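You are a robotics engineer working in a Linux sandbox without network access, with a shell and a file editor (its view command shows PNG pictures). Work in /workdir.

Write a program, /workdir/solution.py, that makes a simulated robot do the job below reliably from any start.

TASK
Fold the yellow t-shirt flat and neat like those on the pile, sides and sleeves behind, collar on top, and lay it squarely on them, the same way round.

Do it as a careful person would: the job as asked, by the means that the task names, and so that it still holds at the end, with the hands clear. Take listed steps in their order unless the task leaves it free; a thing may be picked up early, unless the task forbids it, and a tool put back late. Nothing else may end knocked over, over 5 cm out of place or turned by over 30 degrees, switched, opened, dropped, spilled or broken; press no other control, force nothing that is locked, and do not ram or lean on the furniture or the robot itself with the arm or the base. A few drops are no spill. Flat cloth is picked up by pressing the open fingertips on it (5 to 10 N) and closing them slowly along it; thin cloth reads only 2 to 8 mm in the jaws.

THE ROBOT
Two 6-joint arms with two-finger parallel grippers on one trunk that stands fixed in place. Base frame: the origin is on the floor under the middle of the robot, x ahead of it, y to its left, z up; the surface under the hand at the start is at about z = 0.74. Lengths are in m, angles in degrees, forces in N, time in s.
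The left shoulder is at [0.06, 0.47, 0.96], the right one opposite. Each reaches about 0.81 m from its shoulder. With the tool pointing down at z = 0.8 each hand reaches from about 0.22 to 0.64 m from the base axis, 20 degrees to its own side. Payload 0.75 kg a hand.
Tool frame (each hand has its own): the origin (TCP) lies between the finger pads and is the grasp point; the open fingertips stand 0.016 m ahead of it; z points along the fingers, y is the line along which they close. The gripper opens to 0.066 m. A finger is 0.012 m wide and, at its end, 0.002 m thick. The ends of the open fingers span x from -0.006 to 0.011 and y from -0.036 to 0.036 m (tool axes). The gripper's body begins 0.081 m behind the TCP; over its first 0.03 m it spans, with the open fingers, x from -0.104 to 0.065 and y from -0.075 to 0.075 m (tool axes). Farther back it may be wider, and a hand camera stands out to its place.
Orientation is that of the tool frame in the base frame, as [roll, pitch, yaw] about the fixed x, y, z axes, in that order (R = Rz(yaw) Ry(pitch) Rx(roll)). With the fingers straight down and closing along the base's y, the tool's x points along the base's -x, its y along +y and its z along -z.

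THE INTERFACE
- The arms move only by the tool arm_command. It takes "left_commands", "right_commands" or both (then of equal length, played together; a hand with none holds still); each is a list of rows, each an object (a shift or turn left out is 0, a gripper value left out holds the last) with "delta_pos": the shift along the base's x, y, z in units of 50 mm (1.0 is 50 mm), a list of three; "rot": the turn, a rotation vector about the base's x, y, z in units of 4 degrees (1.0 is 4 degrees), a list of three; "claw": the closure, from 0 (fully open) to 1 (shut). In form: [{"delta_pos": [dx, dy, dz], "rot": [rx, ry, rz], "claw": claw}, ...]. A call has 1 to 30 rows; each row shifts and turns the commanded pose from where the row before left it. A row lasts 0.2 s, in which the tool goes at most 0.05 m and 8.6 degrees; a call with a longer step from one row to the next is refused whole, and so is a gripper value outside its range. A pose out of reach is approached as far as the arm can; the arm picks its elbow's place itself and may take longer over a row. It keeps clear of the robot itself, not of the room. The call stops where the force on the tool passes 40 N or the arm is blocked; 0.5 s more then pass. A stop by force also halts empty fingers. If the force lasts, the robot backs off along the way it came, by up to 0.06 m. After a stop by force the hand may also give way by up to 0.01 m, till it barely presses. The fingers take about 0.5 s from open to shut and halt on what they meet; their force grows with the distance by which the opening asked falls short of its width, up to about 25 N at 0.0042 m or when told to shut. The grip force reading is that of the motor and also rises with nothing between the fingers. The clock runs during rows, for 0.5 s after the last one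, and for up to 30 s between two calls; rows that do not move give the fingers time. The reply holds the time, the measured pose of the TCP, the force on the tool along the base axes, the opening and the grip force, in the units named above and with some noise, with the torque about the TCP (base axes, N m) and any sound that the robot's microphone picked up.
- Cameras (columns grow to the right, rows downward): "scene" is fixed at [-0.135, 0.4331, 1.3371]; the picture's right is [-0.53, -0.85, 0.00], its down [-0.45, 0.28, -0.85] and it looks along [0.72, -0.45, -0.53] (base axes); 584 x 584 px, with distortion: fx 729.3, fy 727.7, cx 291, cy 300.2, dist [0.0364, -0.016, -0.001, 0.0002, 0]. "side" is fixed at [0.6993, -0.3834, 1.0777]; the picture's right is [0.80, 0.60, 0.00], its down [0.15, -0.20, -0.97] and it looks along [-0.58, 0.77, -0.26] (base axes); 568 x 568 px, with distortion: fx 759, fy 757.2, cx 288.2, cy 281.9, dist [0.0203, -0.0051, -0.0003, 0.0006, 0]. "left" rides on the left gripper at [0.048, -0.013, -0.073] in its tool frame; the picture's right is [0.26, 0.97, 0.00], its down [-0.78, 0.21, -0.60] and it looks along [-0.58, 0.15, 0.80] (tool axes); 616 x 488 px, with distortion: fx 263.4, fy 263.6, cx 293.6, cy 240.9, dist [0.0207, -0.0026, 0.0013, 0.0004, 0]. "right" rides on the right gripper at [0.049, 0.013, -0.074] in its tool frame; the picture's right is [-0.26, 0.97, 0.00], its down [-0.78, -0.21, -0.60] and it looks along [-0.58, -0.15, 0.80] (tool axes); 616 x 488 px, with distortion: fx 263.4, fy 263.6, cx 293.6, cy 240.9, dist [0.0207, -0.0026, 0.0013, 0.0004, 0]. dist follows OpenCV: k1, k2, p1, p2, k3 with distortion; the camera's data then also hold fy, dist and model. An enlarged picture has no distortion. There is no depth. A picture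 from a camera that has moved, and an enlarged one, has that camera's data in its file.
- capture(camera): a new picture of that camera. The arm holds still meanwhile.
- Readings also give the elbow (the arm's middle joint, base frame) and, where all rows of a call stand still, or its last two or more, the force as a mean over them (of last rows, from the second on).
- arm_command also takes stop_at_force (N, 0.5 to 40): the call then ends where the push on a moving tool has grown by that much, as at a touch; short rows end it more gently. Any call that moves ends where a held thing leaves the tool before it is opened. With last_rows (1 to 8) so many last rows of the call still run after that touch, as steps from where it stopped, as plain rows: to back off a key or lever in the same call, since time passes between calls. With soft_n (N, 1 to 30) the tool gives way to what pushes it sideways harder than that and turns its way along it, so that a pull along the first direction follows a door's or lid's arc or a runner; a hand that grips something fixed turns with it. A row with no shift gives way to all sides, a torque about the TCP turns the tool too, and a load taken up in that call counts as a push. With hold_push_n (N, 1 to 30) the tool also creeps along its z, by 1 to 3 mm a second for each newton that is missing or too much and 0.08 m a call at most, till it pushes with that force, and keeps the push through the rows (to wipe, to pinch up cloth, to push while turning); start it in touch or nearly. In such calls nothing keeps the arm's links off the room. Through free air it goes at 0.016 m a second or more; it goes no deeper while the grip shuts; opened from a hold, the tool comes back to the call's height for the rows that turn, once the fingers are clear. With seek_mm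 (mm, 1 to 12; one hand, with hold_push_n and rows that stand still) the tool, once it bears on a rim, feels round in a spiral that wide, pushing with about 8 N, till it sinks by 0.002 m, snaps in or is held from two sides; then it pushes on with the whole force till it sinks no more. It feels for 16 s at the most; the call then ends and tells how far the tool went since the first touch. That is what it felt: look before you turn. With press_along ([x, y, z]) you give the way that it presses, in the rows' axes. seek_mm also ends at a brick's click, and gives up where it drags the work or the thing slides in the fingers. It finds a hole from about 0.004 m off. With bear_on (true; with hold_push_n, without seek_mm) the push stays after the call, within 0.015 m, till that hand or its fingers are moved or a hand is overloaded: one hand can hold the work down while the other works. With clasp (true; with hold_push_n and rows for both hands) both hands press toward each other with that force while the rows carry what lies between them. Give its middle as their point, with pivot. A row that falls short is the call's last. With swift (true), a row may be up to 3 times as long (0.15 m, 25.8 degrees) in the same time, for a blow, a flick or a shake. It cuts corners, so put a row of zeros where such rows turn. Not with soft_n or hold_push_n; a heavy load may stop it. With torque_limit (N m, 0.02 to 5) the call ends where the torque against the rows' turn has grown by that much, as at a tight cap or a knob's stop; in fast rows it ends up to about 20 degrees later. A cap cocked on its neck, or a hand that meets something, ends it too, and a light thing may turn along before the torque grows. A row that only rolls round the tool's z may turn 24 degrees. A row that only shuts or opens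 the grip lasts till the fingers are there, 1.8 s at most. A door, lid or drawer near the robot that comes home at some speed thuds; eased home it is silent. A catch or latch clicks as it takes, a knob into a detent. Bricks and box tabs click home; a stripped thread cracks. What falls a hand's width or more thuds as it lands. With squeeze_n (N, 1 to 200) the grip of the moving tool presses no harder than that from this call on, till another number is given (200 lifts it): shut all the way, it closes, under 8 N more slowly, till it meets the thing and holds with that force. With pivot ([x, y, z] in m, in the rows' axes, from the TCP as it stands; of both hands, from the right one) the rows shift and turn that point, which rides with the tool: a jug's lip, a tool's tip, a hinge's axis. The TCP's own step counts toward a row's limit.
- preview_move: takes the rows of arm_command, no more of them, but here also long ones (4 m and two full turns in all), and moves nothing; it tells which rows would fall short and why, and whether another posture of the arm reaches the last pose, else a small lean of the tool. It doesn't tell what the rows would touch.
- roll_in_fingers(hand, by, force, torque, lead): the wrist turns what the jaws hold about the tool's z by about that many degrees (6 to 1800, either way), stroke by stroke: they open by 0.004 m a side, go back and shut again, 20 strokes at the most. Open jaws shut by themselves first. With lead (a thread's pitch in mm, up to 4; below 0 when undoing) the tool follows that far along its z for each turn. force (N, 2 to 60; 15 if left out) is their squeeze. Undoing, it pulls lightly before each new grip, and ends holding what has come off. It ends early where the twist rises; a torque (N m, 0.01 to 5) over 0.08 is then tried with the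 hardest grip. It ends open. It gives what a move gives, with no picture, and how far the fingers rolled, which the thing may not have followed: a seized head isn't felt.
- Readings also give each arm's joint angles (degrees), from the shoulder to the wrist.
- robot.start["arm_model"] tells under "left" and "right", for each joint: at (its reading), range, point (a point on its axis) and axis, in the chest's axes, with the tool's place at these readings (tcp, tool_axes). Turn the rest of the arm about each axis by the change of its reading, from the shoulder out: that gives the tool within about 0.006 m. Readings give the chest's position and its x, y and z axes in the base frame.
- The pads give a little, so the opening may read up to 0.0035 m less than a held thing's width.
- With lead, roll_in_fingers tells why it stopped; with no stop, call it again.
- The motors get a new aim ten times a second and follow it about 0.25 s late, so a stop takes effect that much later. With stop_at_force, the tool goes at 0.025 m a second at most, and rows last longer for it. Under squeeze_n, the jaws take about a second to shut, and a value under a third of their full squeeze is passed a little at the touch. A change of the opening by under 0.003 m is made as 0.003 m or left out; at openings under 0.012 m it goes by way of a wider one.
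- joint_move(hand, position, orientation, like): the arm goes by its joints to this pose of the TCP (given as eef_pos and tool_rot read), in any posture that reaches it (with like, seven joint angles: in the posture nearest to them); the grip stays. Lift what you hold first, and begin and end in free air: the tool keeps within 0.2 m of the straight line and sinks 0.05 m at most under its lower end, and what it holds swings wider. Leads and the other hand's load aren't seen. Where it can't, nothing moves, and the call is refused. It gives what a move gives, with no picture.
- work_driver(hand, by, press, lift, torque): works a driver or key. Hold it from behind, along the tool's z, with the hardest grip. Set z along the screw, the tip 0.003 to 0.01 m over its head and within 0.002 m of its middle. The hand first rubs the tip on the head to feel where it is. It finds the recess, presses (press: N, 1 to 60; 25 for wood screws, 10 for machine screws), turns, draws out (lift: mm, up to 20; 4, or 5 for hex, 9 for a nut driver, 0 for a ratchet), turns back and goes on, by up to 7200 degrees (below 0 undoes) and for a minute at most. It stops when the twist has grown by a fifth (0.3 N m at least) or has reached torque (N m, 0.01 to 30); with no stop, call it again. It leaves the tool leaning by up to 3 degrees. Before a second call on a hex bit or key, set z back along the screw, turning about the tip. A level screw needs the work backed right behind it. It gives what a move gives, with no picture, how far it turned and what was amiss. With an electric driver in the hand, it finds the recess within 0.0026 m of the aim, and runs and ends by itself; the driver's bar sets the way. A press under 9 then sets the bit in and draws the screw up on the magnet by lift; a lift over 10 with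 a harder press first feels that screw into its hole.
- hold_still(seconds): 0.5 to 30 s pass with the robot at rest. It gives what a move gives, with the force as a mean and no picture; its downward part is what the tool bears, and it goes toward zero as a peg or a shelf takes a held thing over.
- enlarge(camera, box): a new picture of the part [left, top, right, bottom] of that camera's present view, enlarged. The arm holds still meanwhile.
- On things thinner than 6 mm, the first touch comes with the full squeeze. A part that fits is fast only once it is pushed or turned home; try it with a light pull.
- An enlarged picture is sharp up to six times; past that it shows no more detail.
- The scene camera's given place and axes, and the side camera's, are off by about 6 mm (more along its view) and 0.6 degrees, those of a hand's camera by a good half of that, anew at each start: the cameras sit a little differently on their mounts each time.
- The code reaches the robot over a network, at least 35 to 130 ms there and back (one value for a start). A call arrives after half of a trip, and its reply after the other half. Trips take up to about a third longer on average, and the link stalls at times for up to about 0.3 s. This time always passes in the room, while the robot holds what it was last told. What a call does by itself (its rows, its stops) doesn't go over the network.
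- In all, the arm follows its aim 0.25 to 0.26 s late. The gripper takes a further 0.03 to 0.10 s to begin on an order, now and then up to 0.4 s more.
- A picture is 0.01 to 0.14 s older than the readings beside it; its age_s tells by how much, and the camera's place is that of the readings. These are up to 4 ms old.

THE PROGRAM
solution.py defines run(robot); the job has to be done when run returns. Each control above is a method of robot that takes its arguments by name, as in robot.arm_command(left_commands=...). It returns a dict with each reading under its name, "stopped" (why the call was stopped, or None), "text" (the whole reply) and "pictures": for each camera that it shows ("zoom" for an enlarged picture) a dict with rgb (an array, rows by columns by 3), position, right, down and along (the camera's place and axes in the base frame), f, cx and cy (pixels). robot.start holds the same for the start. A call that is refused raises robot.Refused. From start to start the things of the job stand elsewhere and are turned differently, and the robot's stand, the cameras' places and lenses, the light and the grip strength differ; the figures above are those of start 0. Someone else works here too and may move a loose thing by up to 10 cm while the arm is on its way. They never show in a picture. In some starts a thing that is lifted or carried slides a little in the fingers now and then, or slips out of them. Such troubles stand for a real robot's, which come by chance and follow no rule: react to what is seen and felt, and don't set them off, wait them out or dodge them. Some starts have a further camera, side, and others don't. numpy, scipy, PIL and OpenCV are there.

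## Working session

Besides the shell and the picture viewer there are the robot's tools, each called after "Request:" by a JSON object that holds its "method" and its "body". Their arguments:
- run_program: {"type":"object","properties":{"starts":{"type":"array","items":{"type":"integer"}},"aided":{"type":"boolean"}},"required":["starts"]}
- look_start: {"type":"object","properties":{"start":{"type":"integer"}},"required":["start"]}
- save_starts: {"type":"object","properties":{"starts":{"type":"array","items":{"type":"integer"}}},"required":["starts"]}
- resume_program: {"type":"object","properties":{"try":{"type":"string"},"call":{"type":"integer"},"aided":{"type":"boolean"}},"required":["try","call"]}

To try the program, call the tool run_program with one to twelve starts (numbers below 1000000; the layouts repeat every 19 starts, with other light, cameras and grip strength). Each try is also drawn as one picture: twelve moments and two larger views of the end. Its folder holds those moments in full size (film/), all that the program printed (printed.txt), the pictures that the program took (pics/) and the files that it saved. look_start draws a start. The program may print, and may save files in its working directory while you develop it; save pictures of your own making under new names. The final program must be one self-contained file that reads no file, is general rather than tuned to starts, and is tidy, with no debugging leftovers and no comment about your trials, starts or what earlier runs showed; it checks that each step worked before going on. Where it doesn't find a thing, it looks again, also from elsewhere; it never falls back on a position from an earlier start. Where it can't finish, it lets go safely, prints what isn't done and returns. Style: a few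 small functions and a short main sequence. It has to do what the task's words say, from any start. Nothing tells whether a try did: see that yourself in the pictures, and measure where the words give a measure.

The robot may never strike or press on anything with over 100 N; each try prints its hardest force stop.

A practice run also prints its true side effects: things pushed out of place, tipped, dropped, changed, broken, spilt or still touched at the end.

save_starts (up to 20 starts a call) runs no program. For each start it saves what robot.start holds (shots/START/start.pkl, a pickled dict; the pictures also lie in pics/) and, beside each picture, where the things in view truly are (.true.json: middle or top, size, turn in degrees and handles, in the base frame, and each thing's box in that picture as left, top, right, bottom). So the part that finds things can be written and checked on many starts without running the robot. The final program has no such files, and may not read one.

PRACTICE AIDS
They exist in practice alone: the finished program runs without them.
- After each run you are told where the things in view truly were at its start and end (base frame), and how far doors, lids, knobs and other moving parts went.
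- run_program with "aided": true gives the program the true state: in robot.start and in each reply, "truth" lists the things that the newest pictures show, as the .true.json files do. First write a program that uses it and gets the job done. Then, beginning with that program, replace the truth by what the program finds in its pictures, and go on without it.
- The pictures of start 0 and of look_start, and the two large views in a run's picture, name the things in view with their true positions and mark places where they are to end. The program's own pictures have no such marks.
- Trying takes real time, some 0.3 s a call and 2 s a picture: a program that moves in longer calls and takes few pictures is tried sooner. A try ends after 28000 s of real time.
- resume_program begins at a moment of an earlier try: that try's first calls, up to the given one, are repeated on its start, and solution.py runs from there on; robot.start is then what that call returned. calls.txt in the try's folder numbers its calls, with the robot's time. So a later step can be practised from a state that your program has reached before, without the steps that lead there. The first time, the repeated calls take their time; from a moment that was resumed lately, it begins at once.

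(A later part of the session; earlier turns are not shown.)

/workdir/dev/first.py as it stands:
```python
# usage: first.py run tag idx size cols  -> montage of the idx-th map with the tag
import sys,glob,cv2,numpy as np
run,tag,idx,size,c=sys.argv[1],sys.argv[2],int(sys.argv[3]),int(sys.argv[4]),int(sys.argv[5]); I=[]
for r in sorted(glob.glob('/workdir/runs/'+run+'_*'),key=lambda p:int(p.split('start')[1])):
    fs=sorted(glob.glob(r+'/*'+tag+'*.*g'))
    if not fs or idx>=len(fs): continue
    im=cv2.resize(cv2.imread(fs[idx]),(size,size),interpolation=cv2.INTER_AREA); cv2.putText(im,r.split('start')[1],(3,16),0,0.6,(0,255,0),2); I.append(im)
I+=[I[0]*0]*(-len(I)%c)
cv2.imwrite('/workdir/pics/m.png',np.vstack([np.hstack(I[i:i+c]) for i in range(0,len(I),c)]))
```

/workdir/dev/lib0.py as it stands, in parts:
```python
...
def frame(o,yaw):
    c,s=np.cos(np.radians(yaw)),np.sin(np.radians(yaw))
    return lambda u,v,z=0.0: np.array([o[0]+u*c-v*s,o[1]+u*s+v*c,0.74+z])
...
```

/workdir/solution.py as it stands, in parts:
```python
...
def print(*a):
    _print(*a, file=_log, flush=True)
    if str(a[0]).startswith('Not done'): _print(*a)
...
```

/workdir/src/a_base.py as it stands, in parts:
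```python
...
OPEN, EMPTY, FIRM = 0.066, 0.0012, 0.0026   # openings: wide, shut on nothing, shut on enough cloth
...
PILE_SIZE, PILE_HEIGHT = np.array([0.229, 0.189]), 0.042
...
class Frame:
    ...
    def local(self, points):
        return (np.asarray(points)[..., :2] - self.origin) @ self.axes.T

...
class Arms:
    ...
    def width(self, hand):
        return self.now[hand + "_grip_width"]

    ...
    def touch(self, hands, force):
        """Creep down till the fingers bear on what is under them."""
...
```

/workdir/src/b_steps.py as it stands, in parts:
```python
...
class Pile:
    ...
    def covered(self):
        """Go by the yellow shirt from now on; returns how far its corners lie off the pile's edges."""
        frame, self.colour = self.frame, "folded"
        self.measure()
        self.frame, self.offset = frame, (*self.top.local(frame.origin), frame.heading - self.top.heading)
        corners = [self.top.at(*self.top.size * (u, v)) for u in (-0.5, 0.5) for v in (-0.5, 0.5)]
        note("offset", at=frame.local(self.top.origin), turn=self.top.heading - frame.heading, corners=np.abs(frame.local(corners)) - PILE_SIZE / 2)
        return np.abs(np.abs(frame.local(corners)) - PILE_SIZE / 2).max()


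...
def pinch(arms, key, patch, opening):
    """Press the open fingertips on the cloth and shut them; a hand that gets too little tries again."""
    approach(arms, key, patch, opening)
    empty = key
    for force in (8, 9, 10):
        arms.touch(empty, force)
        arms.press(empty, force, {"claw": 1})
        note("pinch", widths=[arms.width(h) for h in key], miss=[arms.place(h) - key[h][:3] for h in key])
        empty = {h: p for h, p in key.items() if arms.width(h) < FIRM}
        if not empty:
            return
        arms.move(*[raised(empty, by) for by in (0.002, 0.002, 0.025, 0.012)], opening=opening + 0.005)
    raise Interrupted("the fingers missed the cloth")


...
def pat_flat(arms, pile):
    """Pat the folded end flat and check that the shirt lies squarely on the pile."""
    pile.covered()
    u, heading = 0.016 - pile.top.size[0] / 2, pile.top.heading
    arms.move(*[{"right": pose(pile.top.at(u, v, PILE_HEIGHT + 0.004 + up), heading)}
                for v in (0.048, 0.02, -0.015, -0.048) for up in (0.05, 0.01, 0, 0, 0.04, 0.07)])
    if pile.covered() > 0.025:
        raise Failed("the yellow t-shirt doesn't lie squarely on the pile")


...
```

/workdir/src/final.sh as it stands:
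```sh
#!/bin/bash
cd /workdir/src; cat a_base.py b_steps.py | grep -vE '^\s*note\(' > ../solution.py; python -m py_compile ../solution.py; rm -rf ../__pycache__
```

```bash
cd /workdir; for d in runs/067_*/; do echo $d; grep -E "pinch|half|again|open|TRUE" $d/log.txt | cut -c1-200; done; python dev/first.py 067 half 0 400 4
```

```text
runs/067_start106/
#12 t7 open: shirt=(0.261 0.174 -2.7) misfit=0.0016
   TRUE [[0.273,0.337,0.742],[0.259,0.005,0.742]] gap 0.332 sl [[0.602,-0.095,0.743],[0.622,0.409,0.743]] neck [0.7,0.153,0.742] top 0.748
#21 t21 pinch: widths=[0.0044,0.0047] miss=[[0.0048,-0.0015,-0.0031],[0.004,0.006,0.0087]]
#35 t37 half: shirt=(0.104 0.102 0.1) fold=0.2045 misfit=0.0081 area=0.0838
   TRUE [[0.502,0.257,0.742],[0.493,-0.067,0.749]] gap 0.324 sl [[0.439,-0.107,0.741],[0.419,0.27,0.741]] neck [0.542,0.107,0.742] top 0.773
runs/067_start11/
#12 t7 open: shirt=(0.263 0.175 -2.5) misfit=0.002
   TRUE [[0.273,0.337,0.742],[0.259,0.005,0.742]] gap 0.332 sl [[0.602,-0.095,0.743],[0.622,0.409,0.743]] neck [0.7,0.153,0.742] top 0.748
#21 t21 pinch: widths=[0.0059,0.0045] miss=[[0.0048,-0.0008,0.0005],[0.0051,0.006,0.0092]]
#35 t38 half: shirt=(0.098 0.109 -0.8) fold=0.2118 misfit=0.0098 area=0.082
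   TRUE [[0.504,0.245,0.742],[0.487,-0.054,0.751]] gap 0.300 sl [[0.429,-0.089,0.741],[0.423,0.267,0.741]] neck [0.534,0.101,0.742] top 0.766
runs/067_start125/
#12 t8 open: shirt=(0.263 0.171 -2.5) misfit=0.0019
   TRUE [[0.273,0.337,0.742],[0.259,0.005,0.742]] gap 0.332 sl [[0.602,-0.095,0.743],[0.622,0.409,0.743]] neck [0.7,0.153,0.742] top 0.748
#21 t22 pinch: widths=[0.0062,0.0041] miss=[[0.0057,-0.0008,-0.0001],[0.0057,0.0066,0.009]]
#35 t39 half: shirt=(0.101 0.105 -0.8) fold=0.2092 misfit=0.0109 area=0.0816
   TRUE [[0.51,0.265,0.742],[0.499,-0.063,0.746]] gap 0.328 sl [[0.426,-0.094,0.741],[0.417,0.272,0.741]] neck [0.537,0.102,0.742] top 0.773
runs/067_start144/
#12 t8 open: shirt=(0.263 0.172 -2.8) misfit=0.0017
   TRUE [[0.273,0.337,0.742],[0.259,0.005,0.742]] gap 0.332 sl [[0.602,-0.095,0.743],[0.622,0.409,0.743]] neck [0.7,0.153,0.742] top 0.748
#20 t21 pinch: widths=[0.0069,0.004] miss=[[0.0005,-0.0011,-0.0001],[0.004,0.001,0.0054]]
#34 t37 half: shirt=(0.099 0.108 -0.6) fold=0.211 misfit=0.0099 area=0.0816
   TRUE [[0.507,0.269,0.742],[0.494,-0.057,0.742]] gap 0.326 sl [[0.423,-0.091,0.741],[0.428,0.273,0.741]] neck [0.537,0.104,0.742] top 0.772
runs/067_start163/
#12 t8 open: shirt=(0.265 0.173 -2.9) misfit=0.0019
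   TRUE [[0.273,0.337,0.742],[0.259,0.005,0.742]] gap 0.332 sl [[0.602,-0.095,0.743],[0.622,0.409,0.743]] neck [0.7,0.153,0.742] top 0.748
#21 t18 pinch: widths=[0.0035,0.0035] miss=[[0.0049,-0.0024,0.0005],[0.0043,0.0041,0.0064]]
#35 t35 half: shirt=(0.104 0.110 -1.9) fold=0.2092 misfit=0.0094 area=0.0816
   TRUE [[0.512,0.263,0.742],[0.503,-0.062,0.742]] gap 0.325 sl [[0.424,-0.085,0.741],[0.423,0.281,0.741]] neck [0.538,0.099,0.742] top 0.77
runs/067_start182/
#12 t7 open: shirt=(0.264 0.171 -2.6) misfit=0.002
   TRUE [[0.272,0.337,0.742],[0.259,0.005,0.742]] gap 0.332 sl [[0.602,-0.095,0.743],[0.622,0.409,0.743]] neck [0.7,0.154,0.742] top 0.748
#21 t21 pinch: widths=[0.0058,0.0033] miss=[[0.0057,-0.001,-0.0006],[0.0043,0.0043,0.0072]]
#35 t37 half: shirt=(0.096 0.103 -0.6) fold=0.2151 misfit=0.0253 area=0.0762
   TRUE [[0.508,0.253,0.742],[0.51,-0.07,0.742]] gap 0.323 sl [[0.418,-0.101,0.741],[0.417,0.262,0.741]] neck [0.53,0.102,0.744] top 0.77
runs/067_start201/
#12 t7 open: shirt=(0.267 0.174 -2.5) misfit=0.0018
   TRUE [[0.273,0.337,0.742],[0.259,0.005,0.742]] gap 0.332 sl [[0.602,-0.095,0.743],[0.622,0.409,0.743]] neck [0.7,0.153,0.742] top 0.748
#21 t21 pinch: widths=[0.0037,0.0078] miss=[[0.0033,-0.0008,-0.0006],[0.0059,0.0067,0.0104]]
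#35 t37 half: shirt=(0.105 0.107 -0.5) fold=0.2187 misfit=0.0246 area=0.0751
   TRUE [[0.525,0.258,0.742],[0.496,-0.067,0.749]] gap 0.326 sl [[0.423,-0.098,0.741],[0.425,0.268,0.741]] neck [0.538,0.1,0.742] top 0.772
runs/067_start30/
#12 t8 open: shirt=(0.263 0.169 -2.4) misfit=0.0019
   TRUE [[0.273,0.337,0.742],[0.259,0.005,0.742]] gap 0.332 sl [[0.602,-0.095,0.743],[0.622,0.409,0.743]] neck [0.7,0.153,0.742] top 0.748
#22 t23 pinch: widths=[0.0059,0.003] miss=[[0.004,-0.0003,0.0012],[0.0032,0.0048,0.0072]]
#36 t40 half: shirt=(0.099 0.107 -0.4) fold=0.2111 misfit=0.0107 area=0.0796
   TRUE [[0.496,0.255,0.761],[0.478,-0.05,0.752]] gap 0.306 sl [[0.443,-0.076,0.741],[0.422,0.269,0.741]] neck [0.536,0.111,0.742] top 0.769
runs/067_start49/
#12 t8 open: shirt=(0.264 0.170 -2.4) misfit=0.002
   TRUE [[0.273,0.337,0.742],[0.259,0.005,0.742]] gap 0.332 sl [[0.602,-0.095,0.743],[0.622,0.409,0.743]] neck [0.7,0.153,0.742] top 0.748
#21 t22 pinch: widths=[0.0033,0.0059] miss=[[0.0044,-0.0007,0.0011],[0.0029,0.0036,0.0085]]
#35 t38 half: shirt=(0.101 0.109 -2.1) fold=0.2127 misfit=0.007 area=0.0808
   TRUE [[0.513,0.265,0.742],[0.503,-0.064,0.746]] gap 0.329 sl [[0.422,-0.088,0.741],[0.43,0.276,0.741]] neck [0.536,0.099,0.742] top 0.77
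runs/067_start581/
#12 t8 open: shirt=(0.266 0.173 -3.1) misfit=0.0018
   TRUE [[0.273,0.337,0.742],[0.259,0.005,0.742]] gap 0.332 sl [[0.602,-0.095,0.743],[0.622,0.409,0.743]] neck [0.7,0.153,0.742] top 0.748
#21 t23 pinch: widths=[0.0058,0.0035] miss=[[0.0037,-0.0014,0.0014],[0.0043,0.0032,0.0072]]
#35 t40 half: shirt=(0.104 0.114 -2.5) fold=0.2112 misfit=0.0108 area=0.0818
   TRUE [[0.519,0.26,0.742],[0.508,-0.067,0.742]] gap 0.327 sl [[0.428,-0.101,0.741],[0.414,0.279,0.741]] neck [0.534,0.105,0.742] top 0.768
runs/067_start68/
#12 t7 open: shirt=(0.264 0.171 -2.5) misfit=0.0017
   TRUE [[0.272,0.337,0.742],[0.259,0.005,0.742]] gap 0.332 sl [[0.602,-0.095,0.743],[0.622,0.409,0.743]] neck [0.7,0.154,0.742] top 0.748
#22 t22 pinch: widths=[0.0031,0.0045] miss=[[0.0054,-0.0003,0.0002],[0.0049,0.0035,0.0079]]
#36 t38 half: shirt=(0.106 0.096 1.5) fold=0.2093 misfit=0.0137 area=0.0812
   TRUE [[0.503,0.253,0.743],[0.5,-0.07,0.741]] gap 0.323 sl [[0.444,-0.117,0.741],[0.414,0.264,0.741]] neck [0.541,0.112,0.742] top 0.771
runs/067_start87/
#12 t8 open: shirt=(0.265 0.174 -2.6) misfit=0.0019
   TRUE [[0.273,0.337,0.742],[0.259,0.005,0.742]] gap 0.332 sl [[0.602,-0.095,0.743],[0.622,0.409,0.743]] neck [0.7,0.153,0.742] top 0.748
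#21 t22 pinch: widths=[0.0031,0.0046] miss=[[0.0047,-0.0002,-0.0001],[0.0048,0.0044,0.0084]]
#35 t39 half: shirt=(0.104 0.108 -2.6) fold=0.2127 misfit=0.0088 area=0.0806
   TRUE [[0.511,0.259,0.742],[0.506,-0.07,0.744]] gap 0.329 sl [[0.426,-0.101,0.741],[0.418,0.27,0.741]] neck [0.538,0.096,0.742] top 0.769
```

View /workdir/pics/m.png

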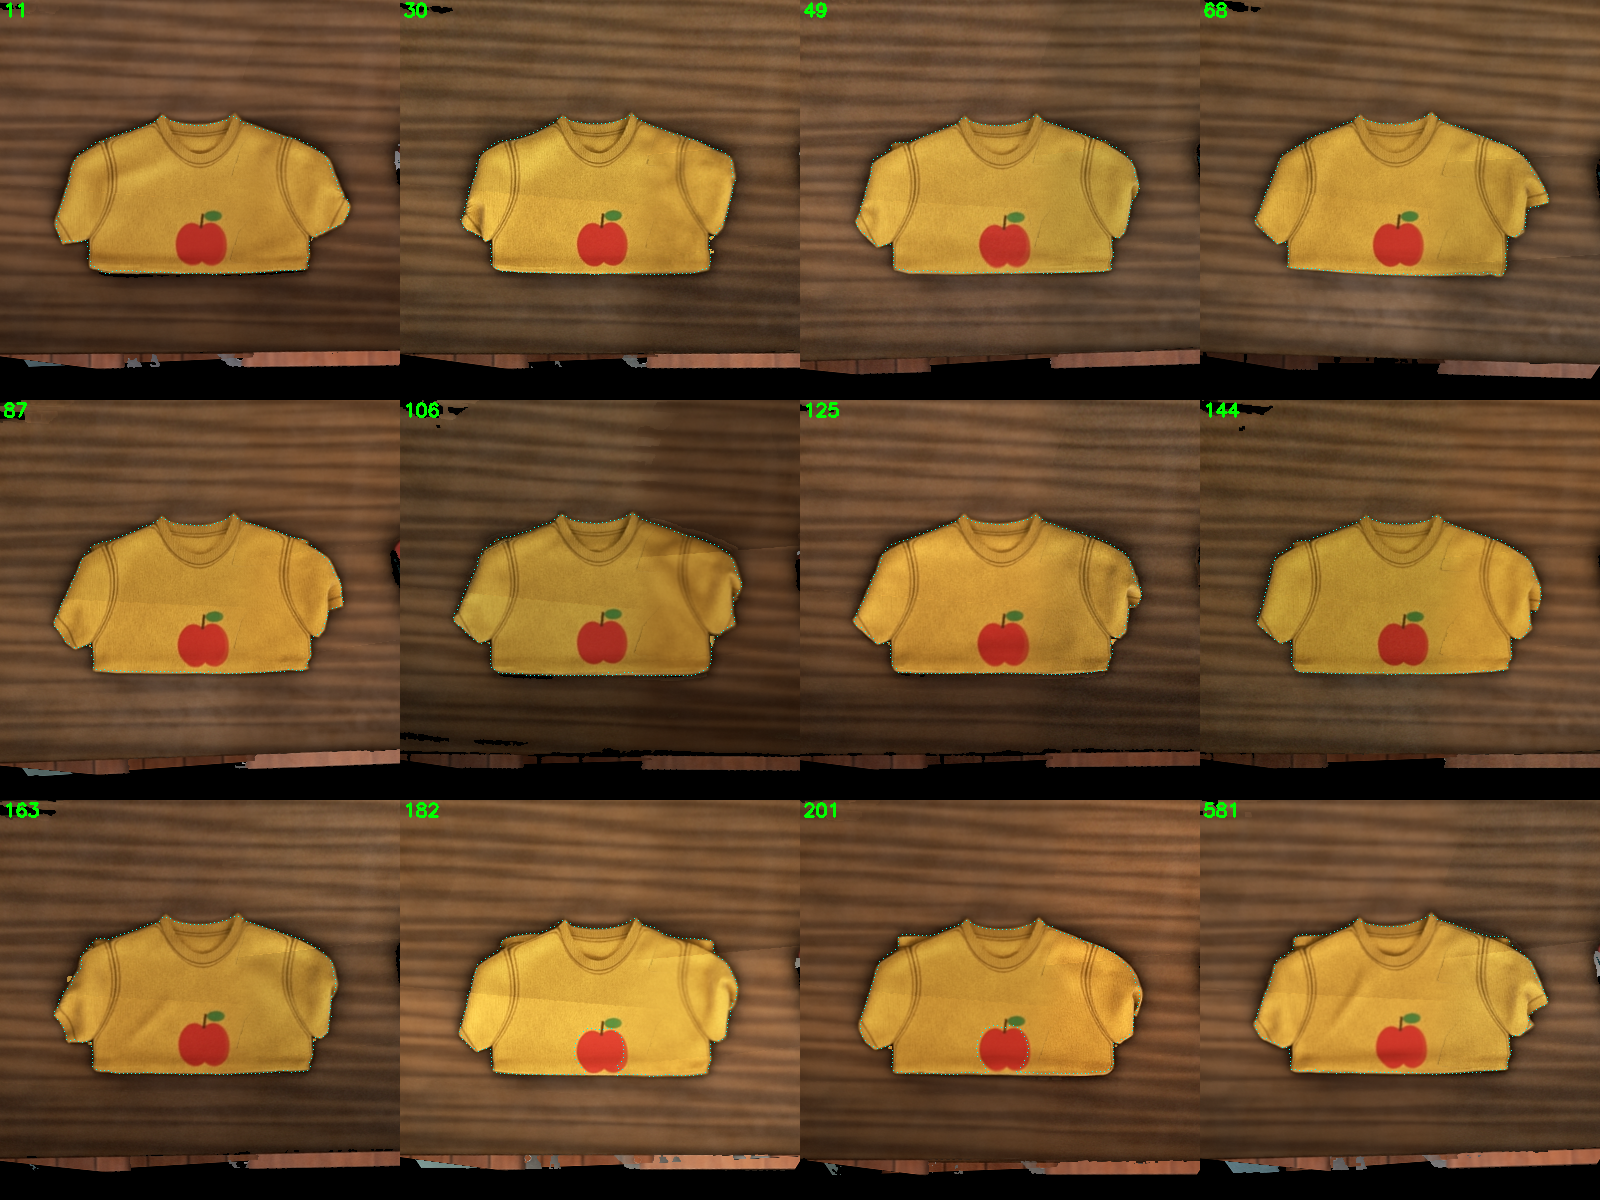

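```bash
cd /workdir; for r in 061 063 064 065 066; do echo == $r; ls -d runs/${r}_* | wc -l; for d in runs/${r}_*/; do [ -f $d/log.txt ] && (echo -n "$(basename $d) "; grep -E "pinch|again" $d/log.txt | head -3| sed 's/miss.*//' | tr '\n' ' '; grep -A1 -m1 "half:" $d/log.txt | tr '\n' ' ' | sed 's/shirt=([^)]*)//' | cut -c1-220; echo); done; done; python dev/first.py 064 half 0 400 4
```

```text
== 061
8
061_start177 #21 t22 pinch: widths=[0.003,0.0051]  #149 t164 pinch: widths=[0.007,0.0065]  #34 t37 half:  fold=0.2143 misfit=0.0206 area=0.0772    TRUE [[0.512,0.262,0.746],[0.512,-0.065,0.742]] gap 0.327 sl [[0.442,-0.089,0.741],[0.411,0.275,0.741]] neck [0.534,0.105,0.742] top 0.768 

061_start178 #22 t22 pinch: widths=[0.0034,0.0053]  #105 t116 pinch: widths=[0.0046,0.0063]  #35 t36 half:  fold=0.2091 misfit=0.0097 area=0.0835    TRUE [[0.508,0.27,0.742],[0.515,-0.059,0.742]] gap 0.329 sl [[0.436,-0.088,0.741],[0.424,0.282,0.741]] neck [0.538,0.101,0.742] top 0.769 

061_start179 #22 t22 pinch: widths=[0.0058,0.005]  #124 t135 pinch: widths=[0.0073,0.0043]  #35 t36 half:  fold=0.2167 misfit=0.0236 area=0.0759    TRUE [[0.523,0.261,0.742],[0.508,-0.06,0.744]] gap 0.321 sl [[0.422,-0.084,0.741],[0.423,0.272,0.741]] neck [0.535,0.101,0.743] top 0.77 

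061_start180 #22 t24 pinch: widths=[0.0058,0.0049]  #121 t142 pinch: widths=[0.0068,0.0065]  #35 t38 half:  fold=0.2186 misfit=0.0213 area=0.0775    TRUE [[0.51,0.256,0.745],[0.521,-0.059,0.742]] gap 0.315 sl [[0.425,-0.081,0.741],[0.425,0.271,0.741]] neck [0.53,0.093,0.745] top 0.766 

061_start181 #21 t22 pinch: widths=[0.0061,0.0036]  #106 t117 pinch: widths=[0.0031,0.0048]  #34 t36 half:  fold=0.219 misfit=0.0174 area=0.0775    TRUE [[0.51,0.279,0.742],[0.54,-0.028,0.742]] gap 0.308 sl [[0.425,-0.081,0.741],[0.431,0.297,0.741]] neck [0.535,0.094,0.747] top 0.764 

061_start200 #22 t22 pinch: widths=[0.0058,0.0057]  #109 t121 pinch: widths=[0.007,0.007]  #35 t37 half:  fold=0.215 misfit=0.0204 area=0.0794    TRUE [[0.521,0.268,0.742],[0.532,-0.061,0.742]] gap 0.329 sl [[0.427,-0.094,0.741],[0.428,0.271,0.741]] neck [0.536,0.097,0.747] top 0.764 

061_start202 #21 t23 pinch: widths=[0.0038,0.003]  #108 t127 pinch: widths=[0.007,0.0065]  #34 t38 half:  fold=0.2074 misfit=0.0097 area=0.0833    TRUE [[0.503,0.267,0.742],[0.502,-0.059,0.742]] gap 0.326 sl [[0.434,-0.091,0.741],[0.419,0.284,0.741]] neck [0.537,0.101,0.742] top 0.77 

061_start206 #22 t21 pinch: widths=[0.0028,0.0032]  #123 t144 pinch: widths=[0.0069,0.0069]  #35 t36 half:  fold=0.2203 misfit=0.0224 area=0.0784    TRUE [[0.535,0.261,0.742],[0.517,-0.059,0.742]] gap 0.321 sl [[0.422,-0.077,0.741],[0.415,0.275,0.741]] neck [0.529,0.108,0.747] top 0.765 

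== 063
1
== 064
12
064_start106 #22 t22 pinch: widths=[0.0068,0.0036]  #35 t36 half:  fold=0.2052 misfit=0.0087 area=0.0856    TRUE [[0.504,0.263,0.742],[0.498,-0.067,0.742]] gap 0.330 sl [[0.45,-0.101,0.741],[0.416,0.271,0.741]] neck [0.541,0.11,0.742] top 0.765 

064_start11 #21 t22 pinch: widths=[0.0059,0.004]  #34 t36 half:  fold=0.2102 misfit=0.0088 area=0.0822    TRUE [[0.509,0.258,0.742],[0.501,-0.073,0.742]] gap 0.331 sl [[0.423,-0.095,0.741],[0.439,0.27,0.741]] neck [0.54,0.083,0.742] top 0.77 

064_start125 #21 t22 pinch: widths=[0.0064,0.0044]  #34 t37 half:  fold=0.2099 misfit=0.0094 area=0.0826    TRUE [[0.508,0.263,0.742],[0.495,-0.065,0.742]] gap 0.328 sl [[0.432,-0.086,0.741],[0.424,0.259,0.741]] neck [0.536,0.102,0.742] top 0.763 

064_start144 #21 t22 pinch: widths=[0.004,0.0036]  
064_start163 #21 t22 pinch: widths=[0.0067,0.0035]  #34 t37 half:  fold=0.2103 misfit=0.0112 area=0.0819    TRUE [[0.513,0.256,0.742],[0.502,-0.066,0.742]] gap 0.322 sl [[0.426,-0.091,0.741],[0.425,0.275,0.741]] neck [0.537,0.101,0.742] top 0.772 

064_start182 #21 t21 pinch: widths=[0.0065,0.0032]  #34 t35 half:  fold=0.2127 misfit=0.009 area=0.0801    TRUE [[0.509,0.257,0.742],[0.501,-0.068,0.746]] gap 0.325 sl [[0.435,-0.081,0.741],[0.418,0.267,0.741]] neck [0.535,0.101,0.742] top 0.768 

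064_start201 #21 t21 pinch: widths=[0.0037,0.0067]  #34 t35 half:  fold=0.2175 misfit=0.0223 area=0.0755    TRUE [[0.499,0.25,0.744],[0.515,-0.071,0.742]] gap 0.321 sl [[0.441,-0.088,0.741],[0.416,0.26,0.741]] neck [0.535,0.095,0.744] top 0.767 

064_start30 #21 t20 pinch: widths=[0.003,0.0032]  #34 t35 half:  fold=0.2087 misfit=0.0079 area=0.0825    TRUE [[0.492,0.251,0.742],[0.499,-0.065,0.748]] gap 0.316 sl [[0.426,-0.098,0.741],[0.428,0.268,0.741]] neck [0.536,0.094,0.742] top 0.772 

064_start49 #20 t18 pinch: widths=[0.0033,0.0033]  
064_start581 #23 t25 pinch: widths=[0.003,0.0071]  #36 t40 half:  fold=0.2122 misfit=0.0253 area=0.0759    TRUE [[0.513,0.261,0.742],[0.509,-0.067,0.742]] gap 0.328 sl [[0.431,-0.096,0.741],[0.419,0.262,0.741]] neck [0.537,0.103,0.742] top 0.77 

064_start68 #21 t21 pinch: widths=[0.0042,0.0031]  #34 t36 half:  fold=0.2179 misfit=0.0289 area=0.0736    TRUE [[0.521,0.242,0.743],[0.51,-0.07,0.742]] gap 0.312 sl [[0.418,-0.103,0.741],[0.413,0.269,0.741]] neck [0.53,0.097,0.744] top 0.773 

064_start87 #21 t22 pinch: widths=[0.0031,0.0056]  #34 t37 half:  fold=0.2127 misfit=0.0094 area=0.081    TRUE [[0.518,0.26,0.742],[0.511,-0.067,0.742]] gap 0.327 sl [[0.431,-0.088,0.741],[0.424,0.275,0.741]] neck [0.537,0.098,0.742] top 0.768 

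== 065
8
065_start10 #22 t22 pinch: widths=[0.0056,0.0045]  
065_start125 #21 t22 pinch: widths=[0.0062,0.0046]  
065_start144 #21 t22 pinch: widths=[0.0059,0.0043]  
065_start15 #22 t23 pinch: widths=[0.007,0.003]  
065_start16 #21 t22 pinch: widths=[0.0032,0.0056]  
065_start30 #22 t23 pinch: widths=[0.0053,0.0034]  
065_start49 #21 t22 pinch: widths=[0.0042,0.0033]  
065_start9 #22 t23 pinch: widths=[0.0046,0.0067]  
== 066
1
```

View /workdir/pics/m.png

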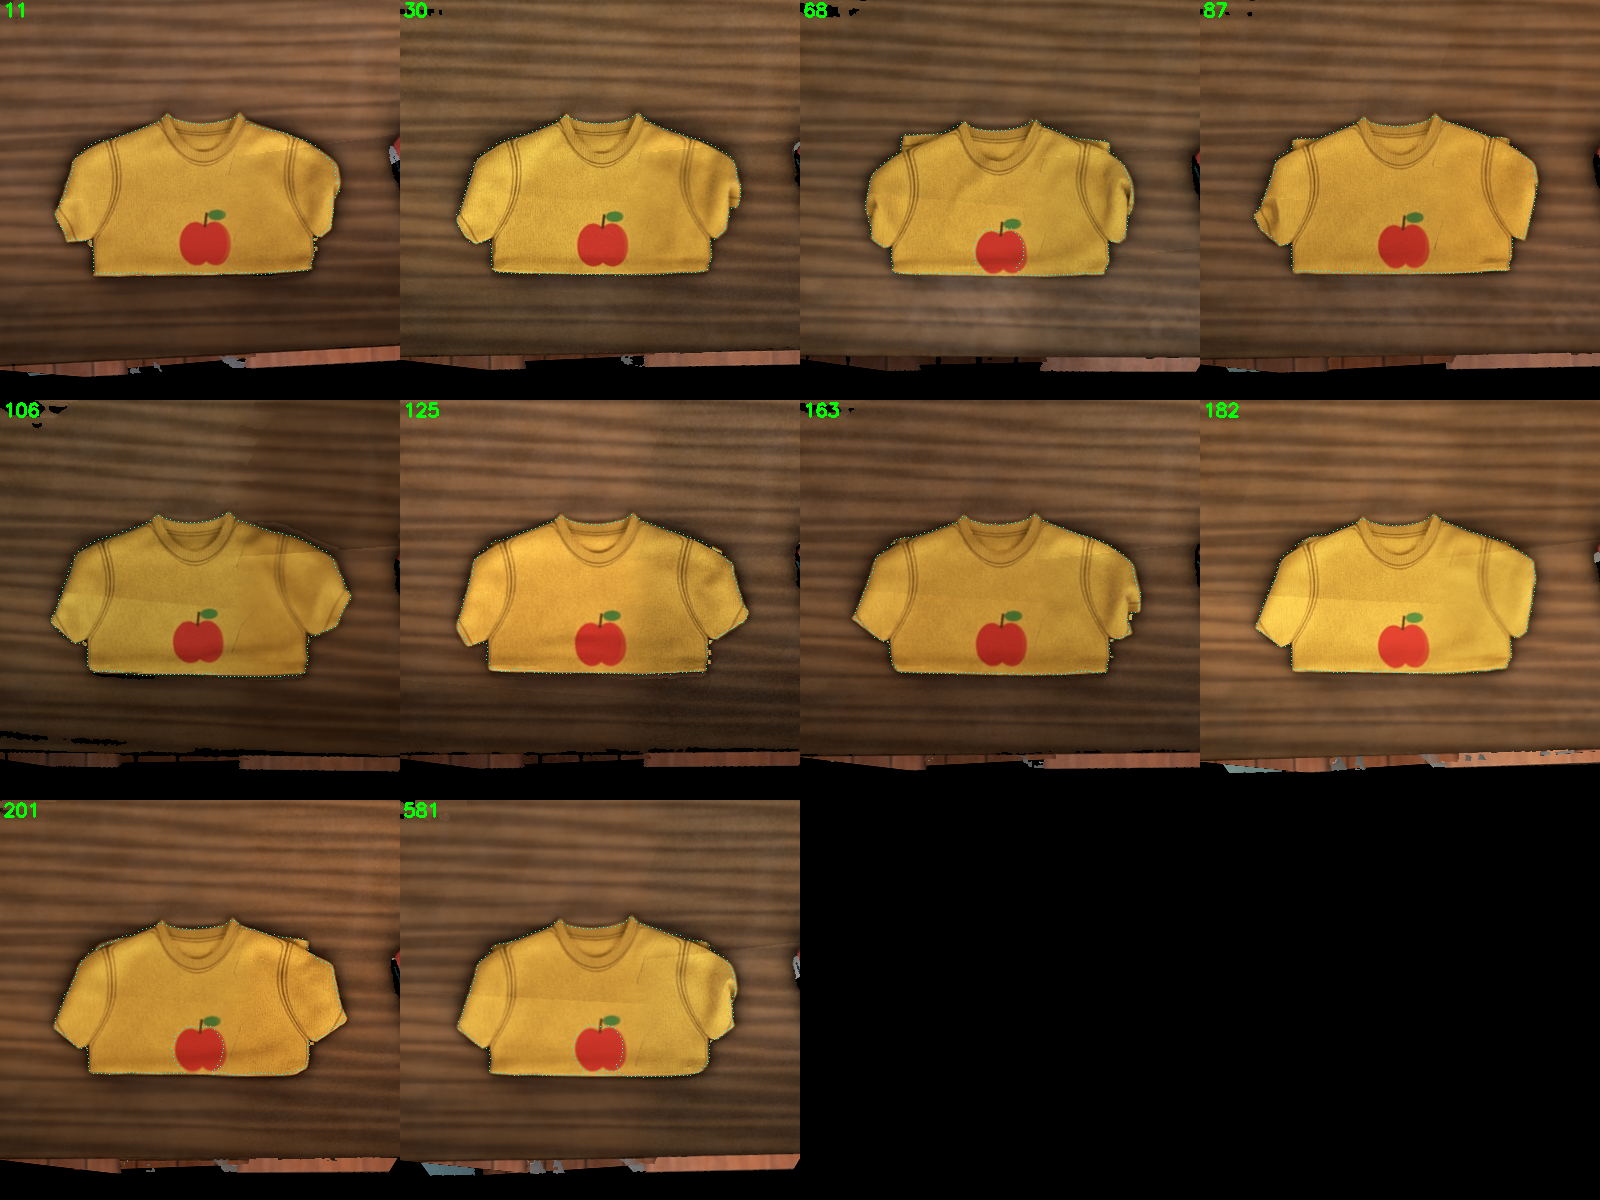

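```bash
cd /workdir; for s in 144 49; do cat runs/064_start$s/log.txt | cut -c1-250; tail -4 runs/064_start$s/calls.txt | cut -c1-400; cat runs/064_start$s/printed.txt | cut -c1-300; done; cat runs/065_start144/log.txt | cut -c1-200 | head -40
```

```text
V {'force': 8}
#12 t8 open: shirt=(0.262 0.173 -2.9) misfit=0.0018
   ERR [[-0.0071,-0.0184,0.0406,0.0209,0.0004,-0.0014,0.0005,0.0001,0.0,-0.0038],[0.0165,0.0245,-0.0809,0.0143,-0.0004,0.0014,-0.0039,0.0013,-0.005,0.0089]]
   TRUE [[0.273,0.337,0.742],[0.259,0.005,0.742]] gap 0.332 sl [[0.602,-0.095,0.743],[0.622,0.409,0.743]] neck [0.7,0.153,0.742] top 0.748
#21 t22 pinch: widths=[0.004,0.0036] miss=[[0.0028,-0.0,-0.0009],[0.0062,0.0043,0.0058]]
   NOTE stopped in row 7 (left hand): the force on the tool passed its limit at 40 N #22 [[0.516, 0.31, 0.875], [0.492, -0.003, 0.852]]
Traceback (most recent call last):
  File "solution.py", line 886, in run
    try: (dev_run if 'dev_run' in globals() else _run)(robot)
         ~~~~~~~~~~~~~~~~~~~~~~~~~~~~~~~~~~~~~~~~~~~~~^^^^^^^
  File "solution.py", line 895, in dev_run
    fold_in_half(arms)
    ~~~~~~~~~~~~^^^^^^
  File "solution.py", line 690, in fold_in_half
    carry(arms, key(shirt, MIDDLE + 0.03, 0.13), key(HALVED, 0.24, 0.27), step=0.04)
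    ~~~~~^^^^^^^^^^^^^^^^^^^^^^^^^^^^^^^^^^^^^^^^^^^^^^^^^^^^^^^^^^^^^^^^^^^^^^^^^^^
  File "solution.py", line 509, in carry
    arms.move(*keys, step=step)
    ~~~~~~~~~^^^^^^^^^^^^^^^^^^
  File "solution.py", line 175, in move
    replies = [self.send({h: r[i:i + 30] for h, r in rows.items()}, **options)
               ~~~~~~~~~^^^^^^^^^^^^^^^^^^^^^^^^^^^^^^^^^^^^^^^^^^^^^^^^^^^^^^
  File "solution.py", line 153, in send
    raise Interrupted(self.now["stopped"])
<run_path>.Interrupted: stopped in row 7 (left hand): the force on the tool passed its limit at 40 N (the readings are from after the stop); the commanded pose is now the measured one

wall 252
19 15.5 s arm_command
20 16.5 s arm_command
21 22.1 s arm_command
22 23.9 s arm_command
EXC Interrupted('stopped in row 7 (left hand): the force on the tool passed its limit at 40 N (the readi
V {'force': 8}
#12 t8 open: shirt=(0.264 0.170 -2.4) misfit=0.0019
   ERR [[-0.0211,-0.023,0.0421,0.0156,-0.0007,-0.0007,0.0025,0.0025,-0.0016,-0.0039],[0.0279,0.0168,-0.0841,0.0123,0.0007,0.0007,-0.0017,0.0044,-0.0007,0.001]]
   TRUE [[0.273,0.337,0.742],[0.259,0.005,0.742]] gap 0.332 sl [[0.602,-0.095,0.743],[0.622,0.409,0.743]] neck [0.7,0.153,0.742] top 0.748
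#20 t18 pinch: widths=[0.0033,0.0033] miss=[[0.0023,-0.0008,0.0014],[0.0049,0.0055,0.0082]]
   NOTE stopped in row 8 (right hand): the force on the tool passed its limit at 40 N #21 [[0.518, 0.296, 0.883], [0.48, -0.005, 0.8]]
Traceback (most recent call last):
  File "solution.py", line 886, in run
    try: (dev_run if 'dev_run' in globals() else _run)(robot)
         ~~~~~~~~~~~~~~~~~~~~~~~~~~~~~~~~~~~~~~~~~~~~~^^^^^^^
  File "solution.py", line 895, in dev_run
    fold_in_half(arms)
    ~~~~~~~~~~~~^^^^^^
  File "solution.py", line 690, in fold_in_half
    carry(arms, key(shirt, MIDDLE + 0.03, 0.13), key(HALVED, 0.24, 0.27), step=0.04)
    ~~~~~^^^^^^^^^^^^^^^^^^^^^^^^^^^^^^^^^^^^^^^^^^^^^^^^^^^^^^^^^^^^^^^^^^^^^^^^^^^
  File "solution.py", line 509, in carry
    arms.move(*keys, step=step)
    ~~~~~~~~~^^^^^^^^^^^^^^^^^^
  File "solution.py", line 175, in move
    replies = [self.send({h: r[i:i + 30] for h, r in rows.items()}, **options)
               ~~~~~~~~~^^^^^^^^^^^^^^^^^^^^^^^^^^^^^^^^^^^^^^^^^^^^^^^^^^^^^^
  File "solution.py", line 153, in send
    raise Interrupted(self.now["stopped"])
<run_path>.Interrupted: stopped in row 8 (right hand): the force on the tool passed its limit at 40 N (the readings are from after the stop); the commanded pose is now the measured one

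wall 242
18 14.6 s arm_command
19 15.6 s arm_command
20 17.7 s arm_command
21 19.9 s arm_command
EXC Interrupted('stopped in row 8 (right hand): the force on the tool passed its limit at 40 N (the read
V {'force': 8}
#12 t8 open: shirt=(0.262 0.173 -2.8) misfit=0.0019
   ERR [[-0.008,-0.0191,0.04,0.0219,0.0005,-0.0012,0.0008,-0.0001,-0.0,-0.0033],[0.0198,0.0219,-0.0814,0.0152,-0.0005,0.0012,-0.0038,0.0013,-0.0051,0.0099]]
   TRUE [[0.273,0.337,0.742],[0.259,0.005,0.742]] gap 0.332 sl [[0.602,-0.095,0.743],[0.622,0.409,0.743]] neck [0.7,0.153,0.742] top 0.748
#21 t22 pinch: widths=[0.0059,0.0043] miss=[[0.0037,-0.0009,-0.0007],[0.0038,0.0054,0.006]]
#21 t22 at: gap=0.2938 aimgap=0.2965 f=[[-0.0,0.0,9.0],[-3.0,-4.0,10.0]] miss=[[-1.0,-1.0,0.0],[3.0,2.0,0.0]] lean=[2.0,21.0] elbow=50.1
#22 t23 lift: gap=0.3029 aimgap=0.2989 f=[[-0.0,-1.0,-4.0],[6.0,7.0,-3.0]] miss=[[-10.0,0.0,-17.0],[-6.0,-4.0,-31.0]] lean=[10.0,16.0] elbow=51.8
#23 t24 lift: gap=0.3046 aimgap=0.3015 f=[[0.0,-1.0,-4.0],[2.0,0.0,-3.0]] miss=[[-9.0,-1.0,-19.0],[-8.0,-4.0,-36.0]] lean=[18.0,11.0] elbow=50.3
#24 t25 lift: gap=0.3055 aimgap=0.304 f=[[0.0,-0.0,-3.0],[1.0,2.0,-3.0]] miss=[[-8.0,-1.0,-20.0],[-6.0,-2.0,-37.0]] lean=[26.0,7.0] elbow=46.6
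#25 t26 lift: gap=0.306 aimgap=0.3039 f=[[-0.0,-0.0,-2.0],[2.0,3.0,-2.0]] miss=[[-5.0,1.0,-22.0],[-4.0,-1.0,-37.0]] lean=[31.0,7.0] elbow=46.7
#26 t27 lift: gap=0.3047 aimgap=0.3039 f=[[-8.0,3.0,-1.0],[3.0,3.0,-3.0]] miss=[[-3.0,-0.0,-10.0],[-1.0,0.0,-37.0]] lean=[36.0,8.0] elbow=46.3
#27 t28 lift: gap=0.3028 aimgap=0.304 f=[[-9.0,3.0,-4.0],[1.0,2.0,-4.0]] miss=[[-3.0,-1.0,-9.0],[0.0,2.0,-38.0]] lean=[40.0,8.0] elbow=43.6
#28 t30 lay: gap=0.3008 aimgap=0.304 f=[[9.0,-4.0,1.0],[-2.0,-0.0,0.0]] miss=[[-2.0,0.0,-20.0],[-2.0,4.0,-10.0]] lean=[27.0,8.0] elbow=45.0
#29 t31 lay: gap=0.3039 aimgap=0.304 f=[[6.0,-4.0,-1.0],[5.0,6.0,-2.0]] miss=[[-3.0,0.0,-14.0],[-3.0,1.0,-26.0]] lean=[10.0,8.0] elbow=61.6
#30 t33 lay: gap=0.306 aimgap=0.304 f=[[1.0,-1.0,1.0],[4.0,6.0,-2.0]] miss=[[-1.0,-0.0,-1.0],[-4.0,-2.0,-20.0]] lean=[10.0,8.0] elbow=90.4
#31 t34 lay: gap=0.3037 aimgap=0.304 f=[[2.0,-1.0,2.0],[2.0,2.0,2.0]] miss=[[-0.0,0.0,1.0],[1.0,1.0,-5.0]] lean=[10.0,8.0] elbow=95.3
wall 362
```

```bash
cd /workdir; python - <<'E'
p='src/b_steps.py'; s=open(p).read()
s=s.replace('''    for force in (8, 9, 10):
        arms.touch(empty, force)''','''    for force, enough in ((8, FIRM), (9, FIRM), (10, EMPTY)):
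        arms.touch(empty, force)''')
s=s.replace("if arms.width(h) < FIRM}","if arms.width(h) < enough}")
s=s.replace('''returns how far its corners lie off the pile's edges."""''','''returns how far its corners or its size are off the pile's."""''')
s=s.replace('''        return np.abs(np.abs(frame.local(corners)) - PILE_SIZE / 2).max()''','''        return np.abs([*(np.abs(frame.local(corners)) - PILE_SIZE / 2), self.top.size - PILE_SIZE]).max()''')
s=s.replace('''"the yellow t-shirt doesn't lie squarely on the pile"''','''"the yellow t-shirt doesn't match the pile's size and edges"''')
open(p,'w').write(s)
E
bash src/final.sh; diff src/final_060.py solution.py; awk 'length>120' solution.py; grep -n "note\|V\[" solution.py; md5sum solution.py; wc -l solution.py; cp solution.py src/final_068.py; cp src/a_base.py src/a_o9.py; cp src/b_steps.py src/b_o9.py; python -c "print([(n,n%19) for n in range(219,260)])"
```

```text
470c470
<         """Go by the yellow shirt from now on; returns how far its corners lie off the pile's edges."""
---
>         """Go by the yellow shirt from now on; returns how far its corners or its size are off the pile's."""
475c475
<         return np.abs(np.abs(frame.local(corners)) - PILE_SIZE / 2).max()
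---
>         return np.abs([*(np.abs(frame.local(corners)) - PILE_SIZE / 2), self.top.size - PILE_SIZE]).max()
492c492
<     for force in (8, 9, 10):
---
>     for force, enough in ((8, FIRM), (9, FIRM), (10, EMPTY)):
495c495
<         empty = {h: p for h, p in key.items() if arms.width(h) < FIRM}
---
>         empty = {h: p for h, p in key.items() if arms.width(h) < enough}
673c673
<     def key(frame, u, height, tip=0, half=0.152):
---
>     def key(frame, u, height, tip=0, half=0.152, way=0):
675c675
<                                     np.array([tip, -8 * side]) @ frame.axes), frame.axes[0])
---
>                                     np.array([tip, -8 * side]) @ frame.axes), frame.axes[way])
678,679c678,681
<     pinch(arms, key(shirt, MIDDLE, HEIGHTS["open"], half=0.15), patch, 0.045)
<     carry(arms, key(shirt, MIDDLE + 0.03, 0.13), key(HALVED, 0.24, 0.27), step=0.04)
---
>     # Reaching leans the hands sideways here, so that both fingertips bear on the cloth.
>     pinch(arms, key(shirt, MIDDLE, HEIGHTS["open"], half=0.15, way=1), patch, 0.045)
>     carry(arms, key(shirt, MIDDLE + 0.03, 0.13), step=0.02)
>     carry(arms, key(HALVED, 0.24, 0.27), step=0.02)
755c757
<         raise Failed("the yellow t-shirt doesn't lie squarely on the pile")
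---
>         raise Failed("the yellow t-shirt doesn't match the pile's size and edges")
d0536d3644271669842bc58f550dba88  solution.py
794 solution.py
[(219, 10), (220, 11), (221, 12), (222, 13), (223, 14), (224, 15), (225, 16), (226, 17), (227, 18), (228, 0), (229, 1), (230, 2), (231, 3), (232, 4), (233, 5), (234, 6), (235, 7), (236, 8), (237, 9), (238, 10), (239, 11), (240, 12), (241, 13), (242, 14), (243, 15), (244, 16), (245, 17), (246, 18), (247, 0), (248, 1), (249, 2), (250, 3), (251, 4), (252, 5), (253, 6), (254, 7), (255, 8), (256, 9), (257, 10), (258, 11), (259, 12)]
```

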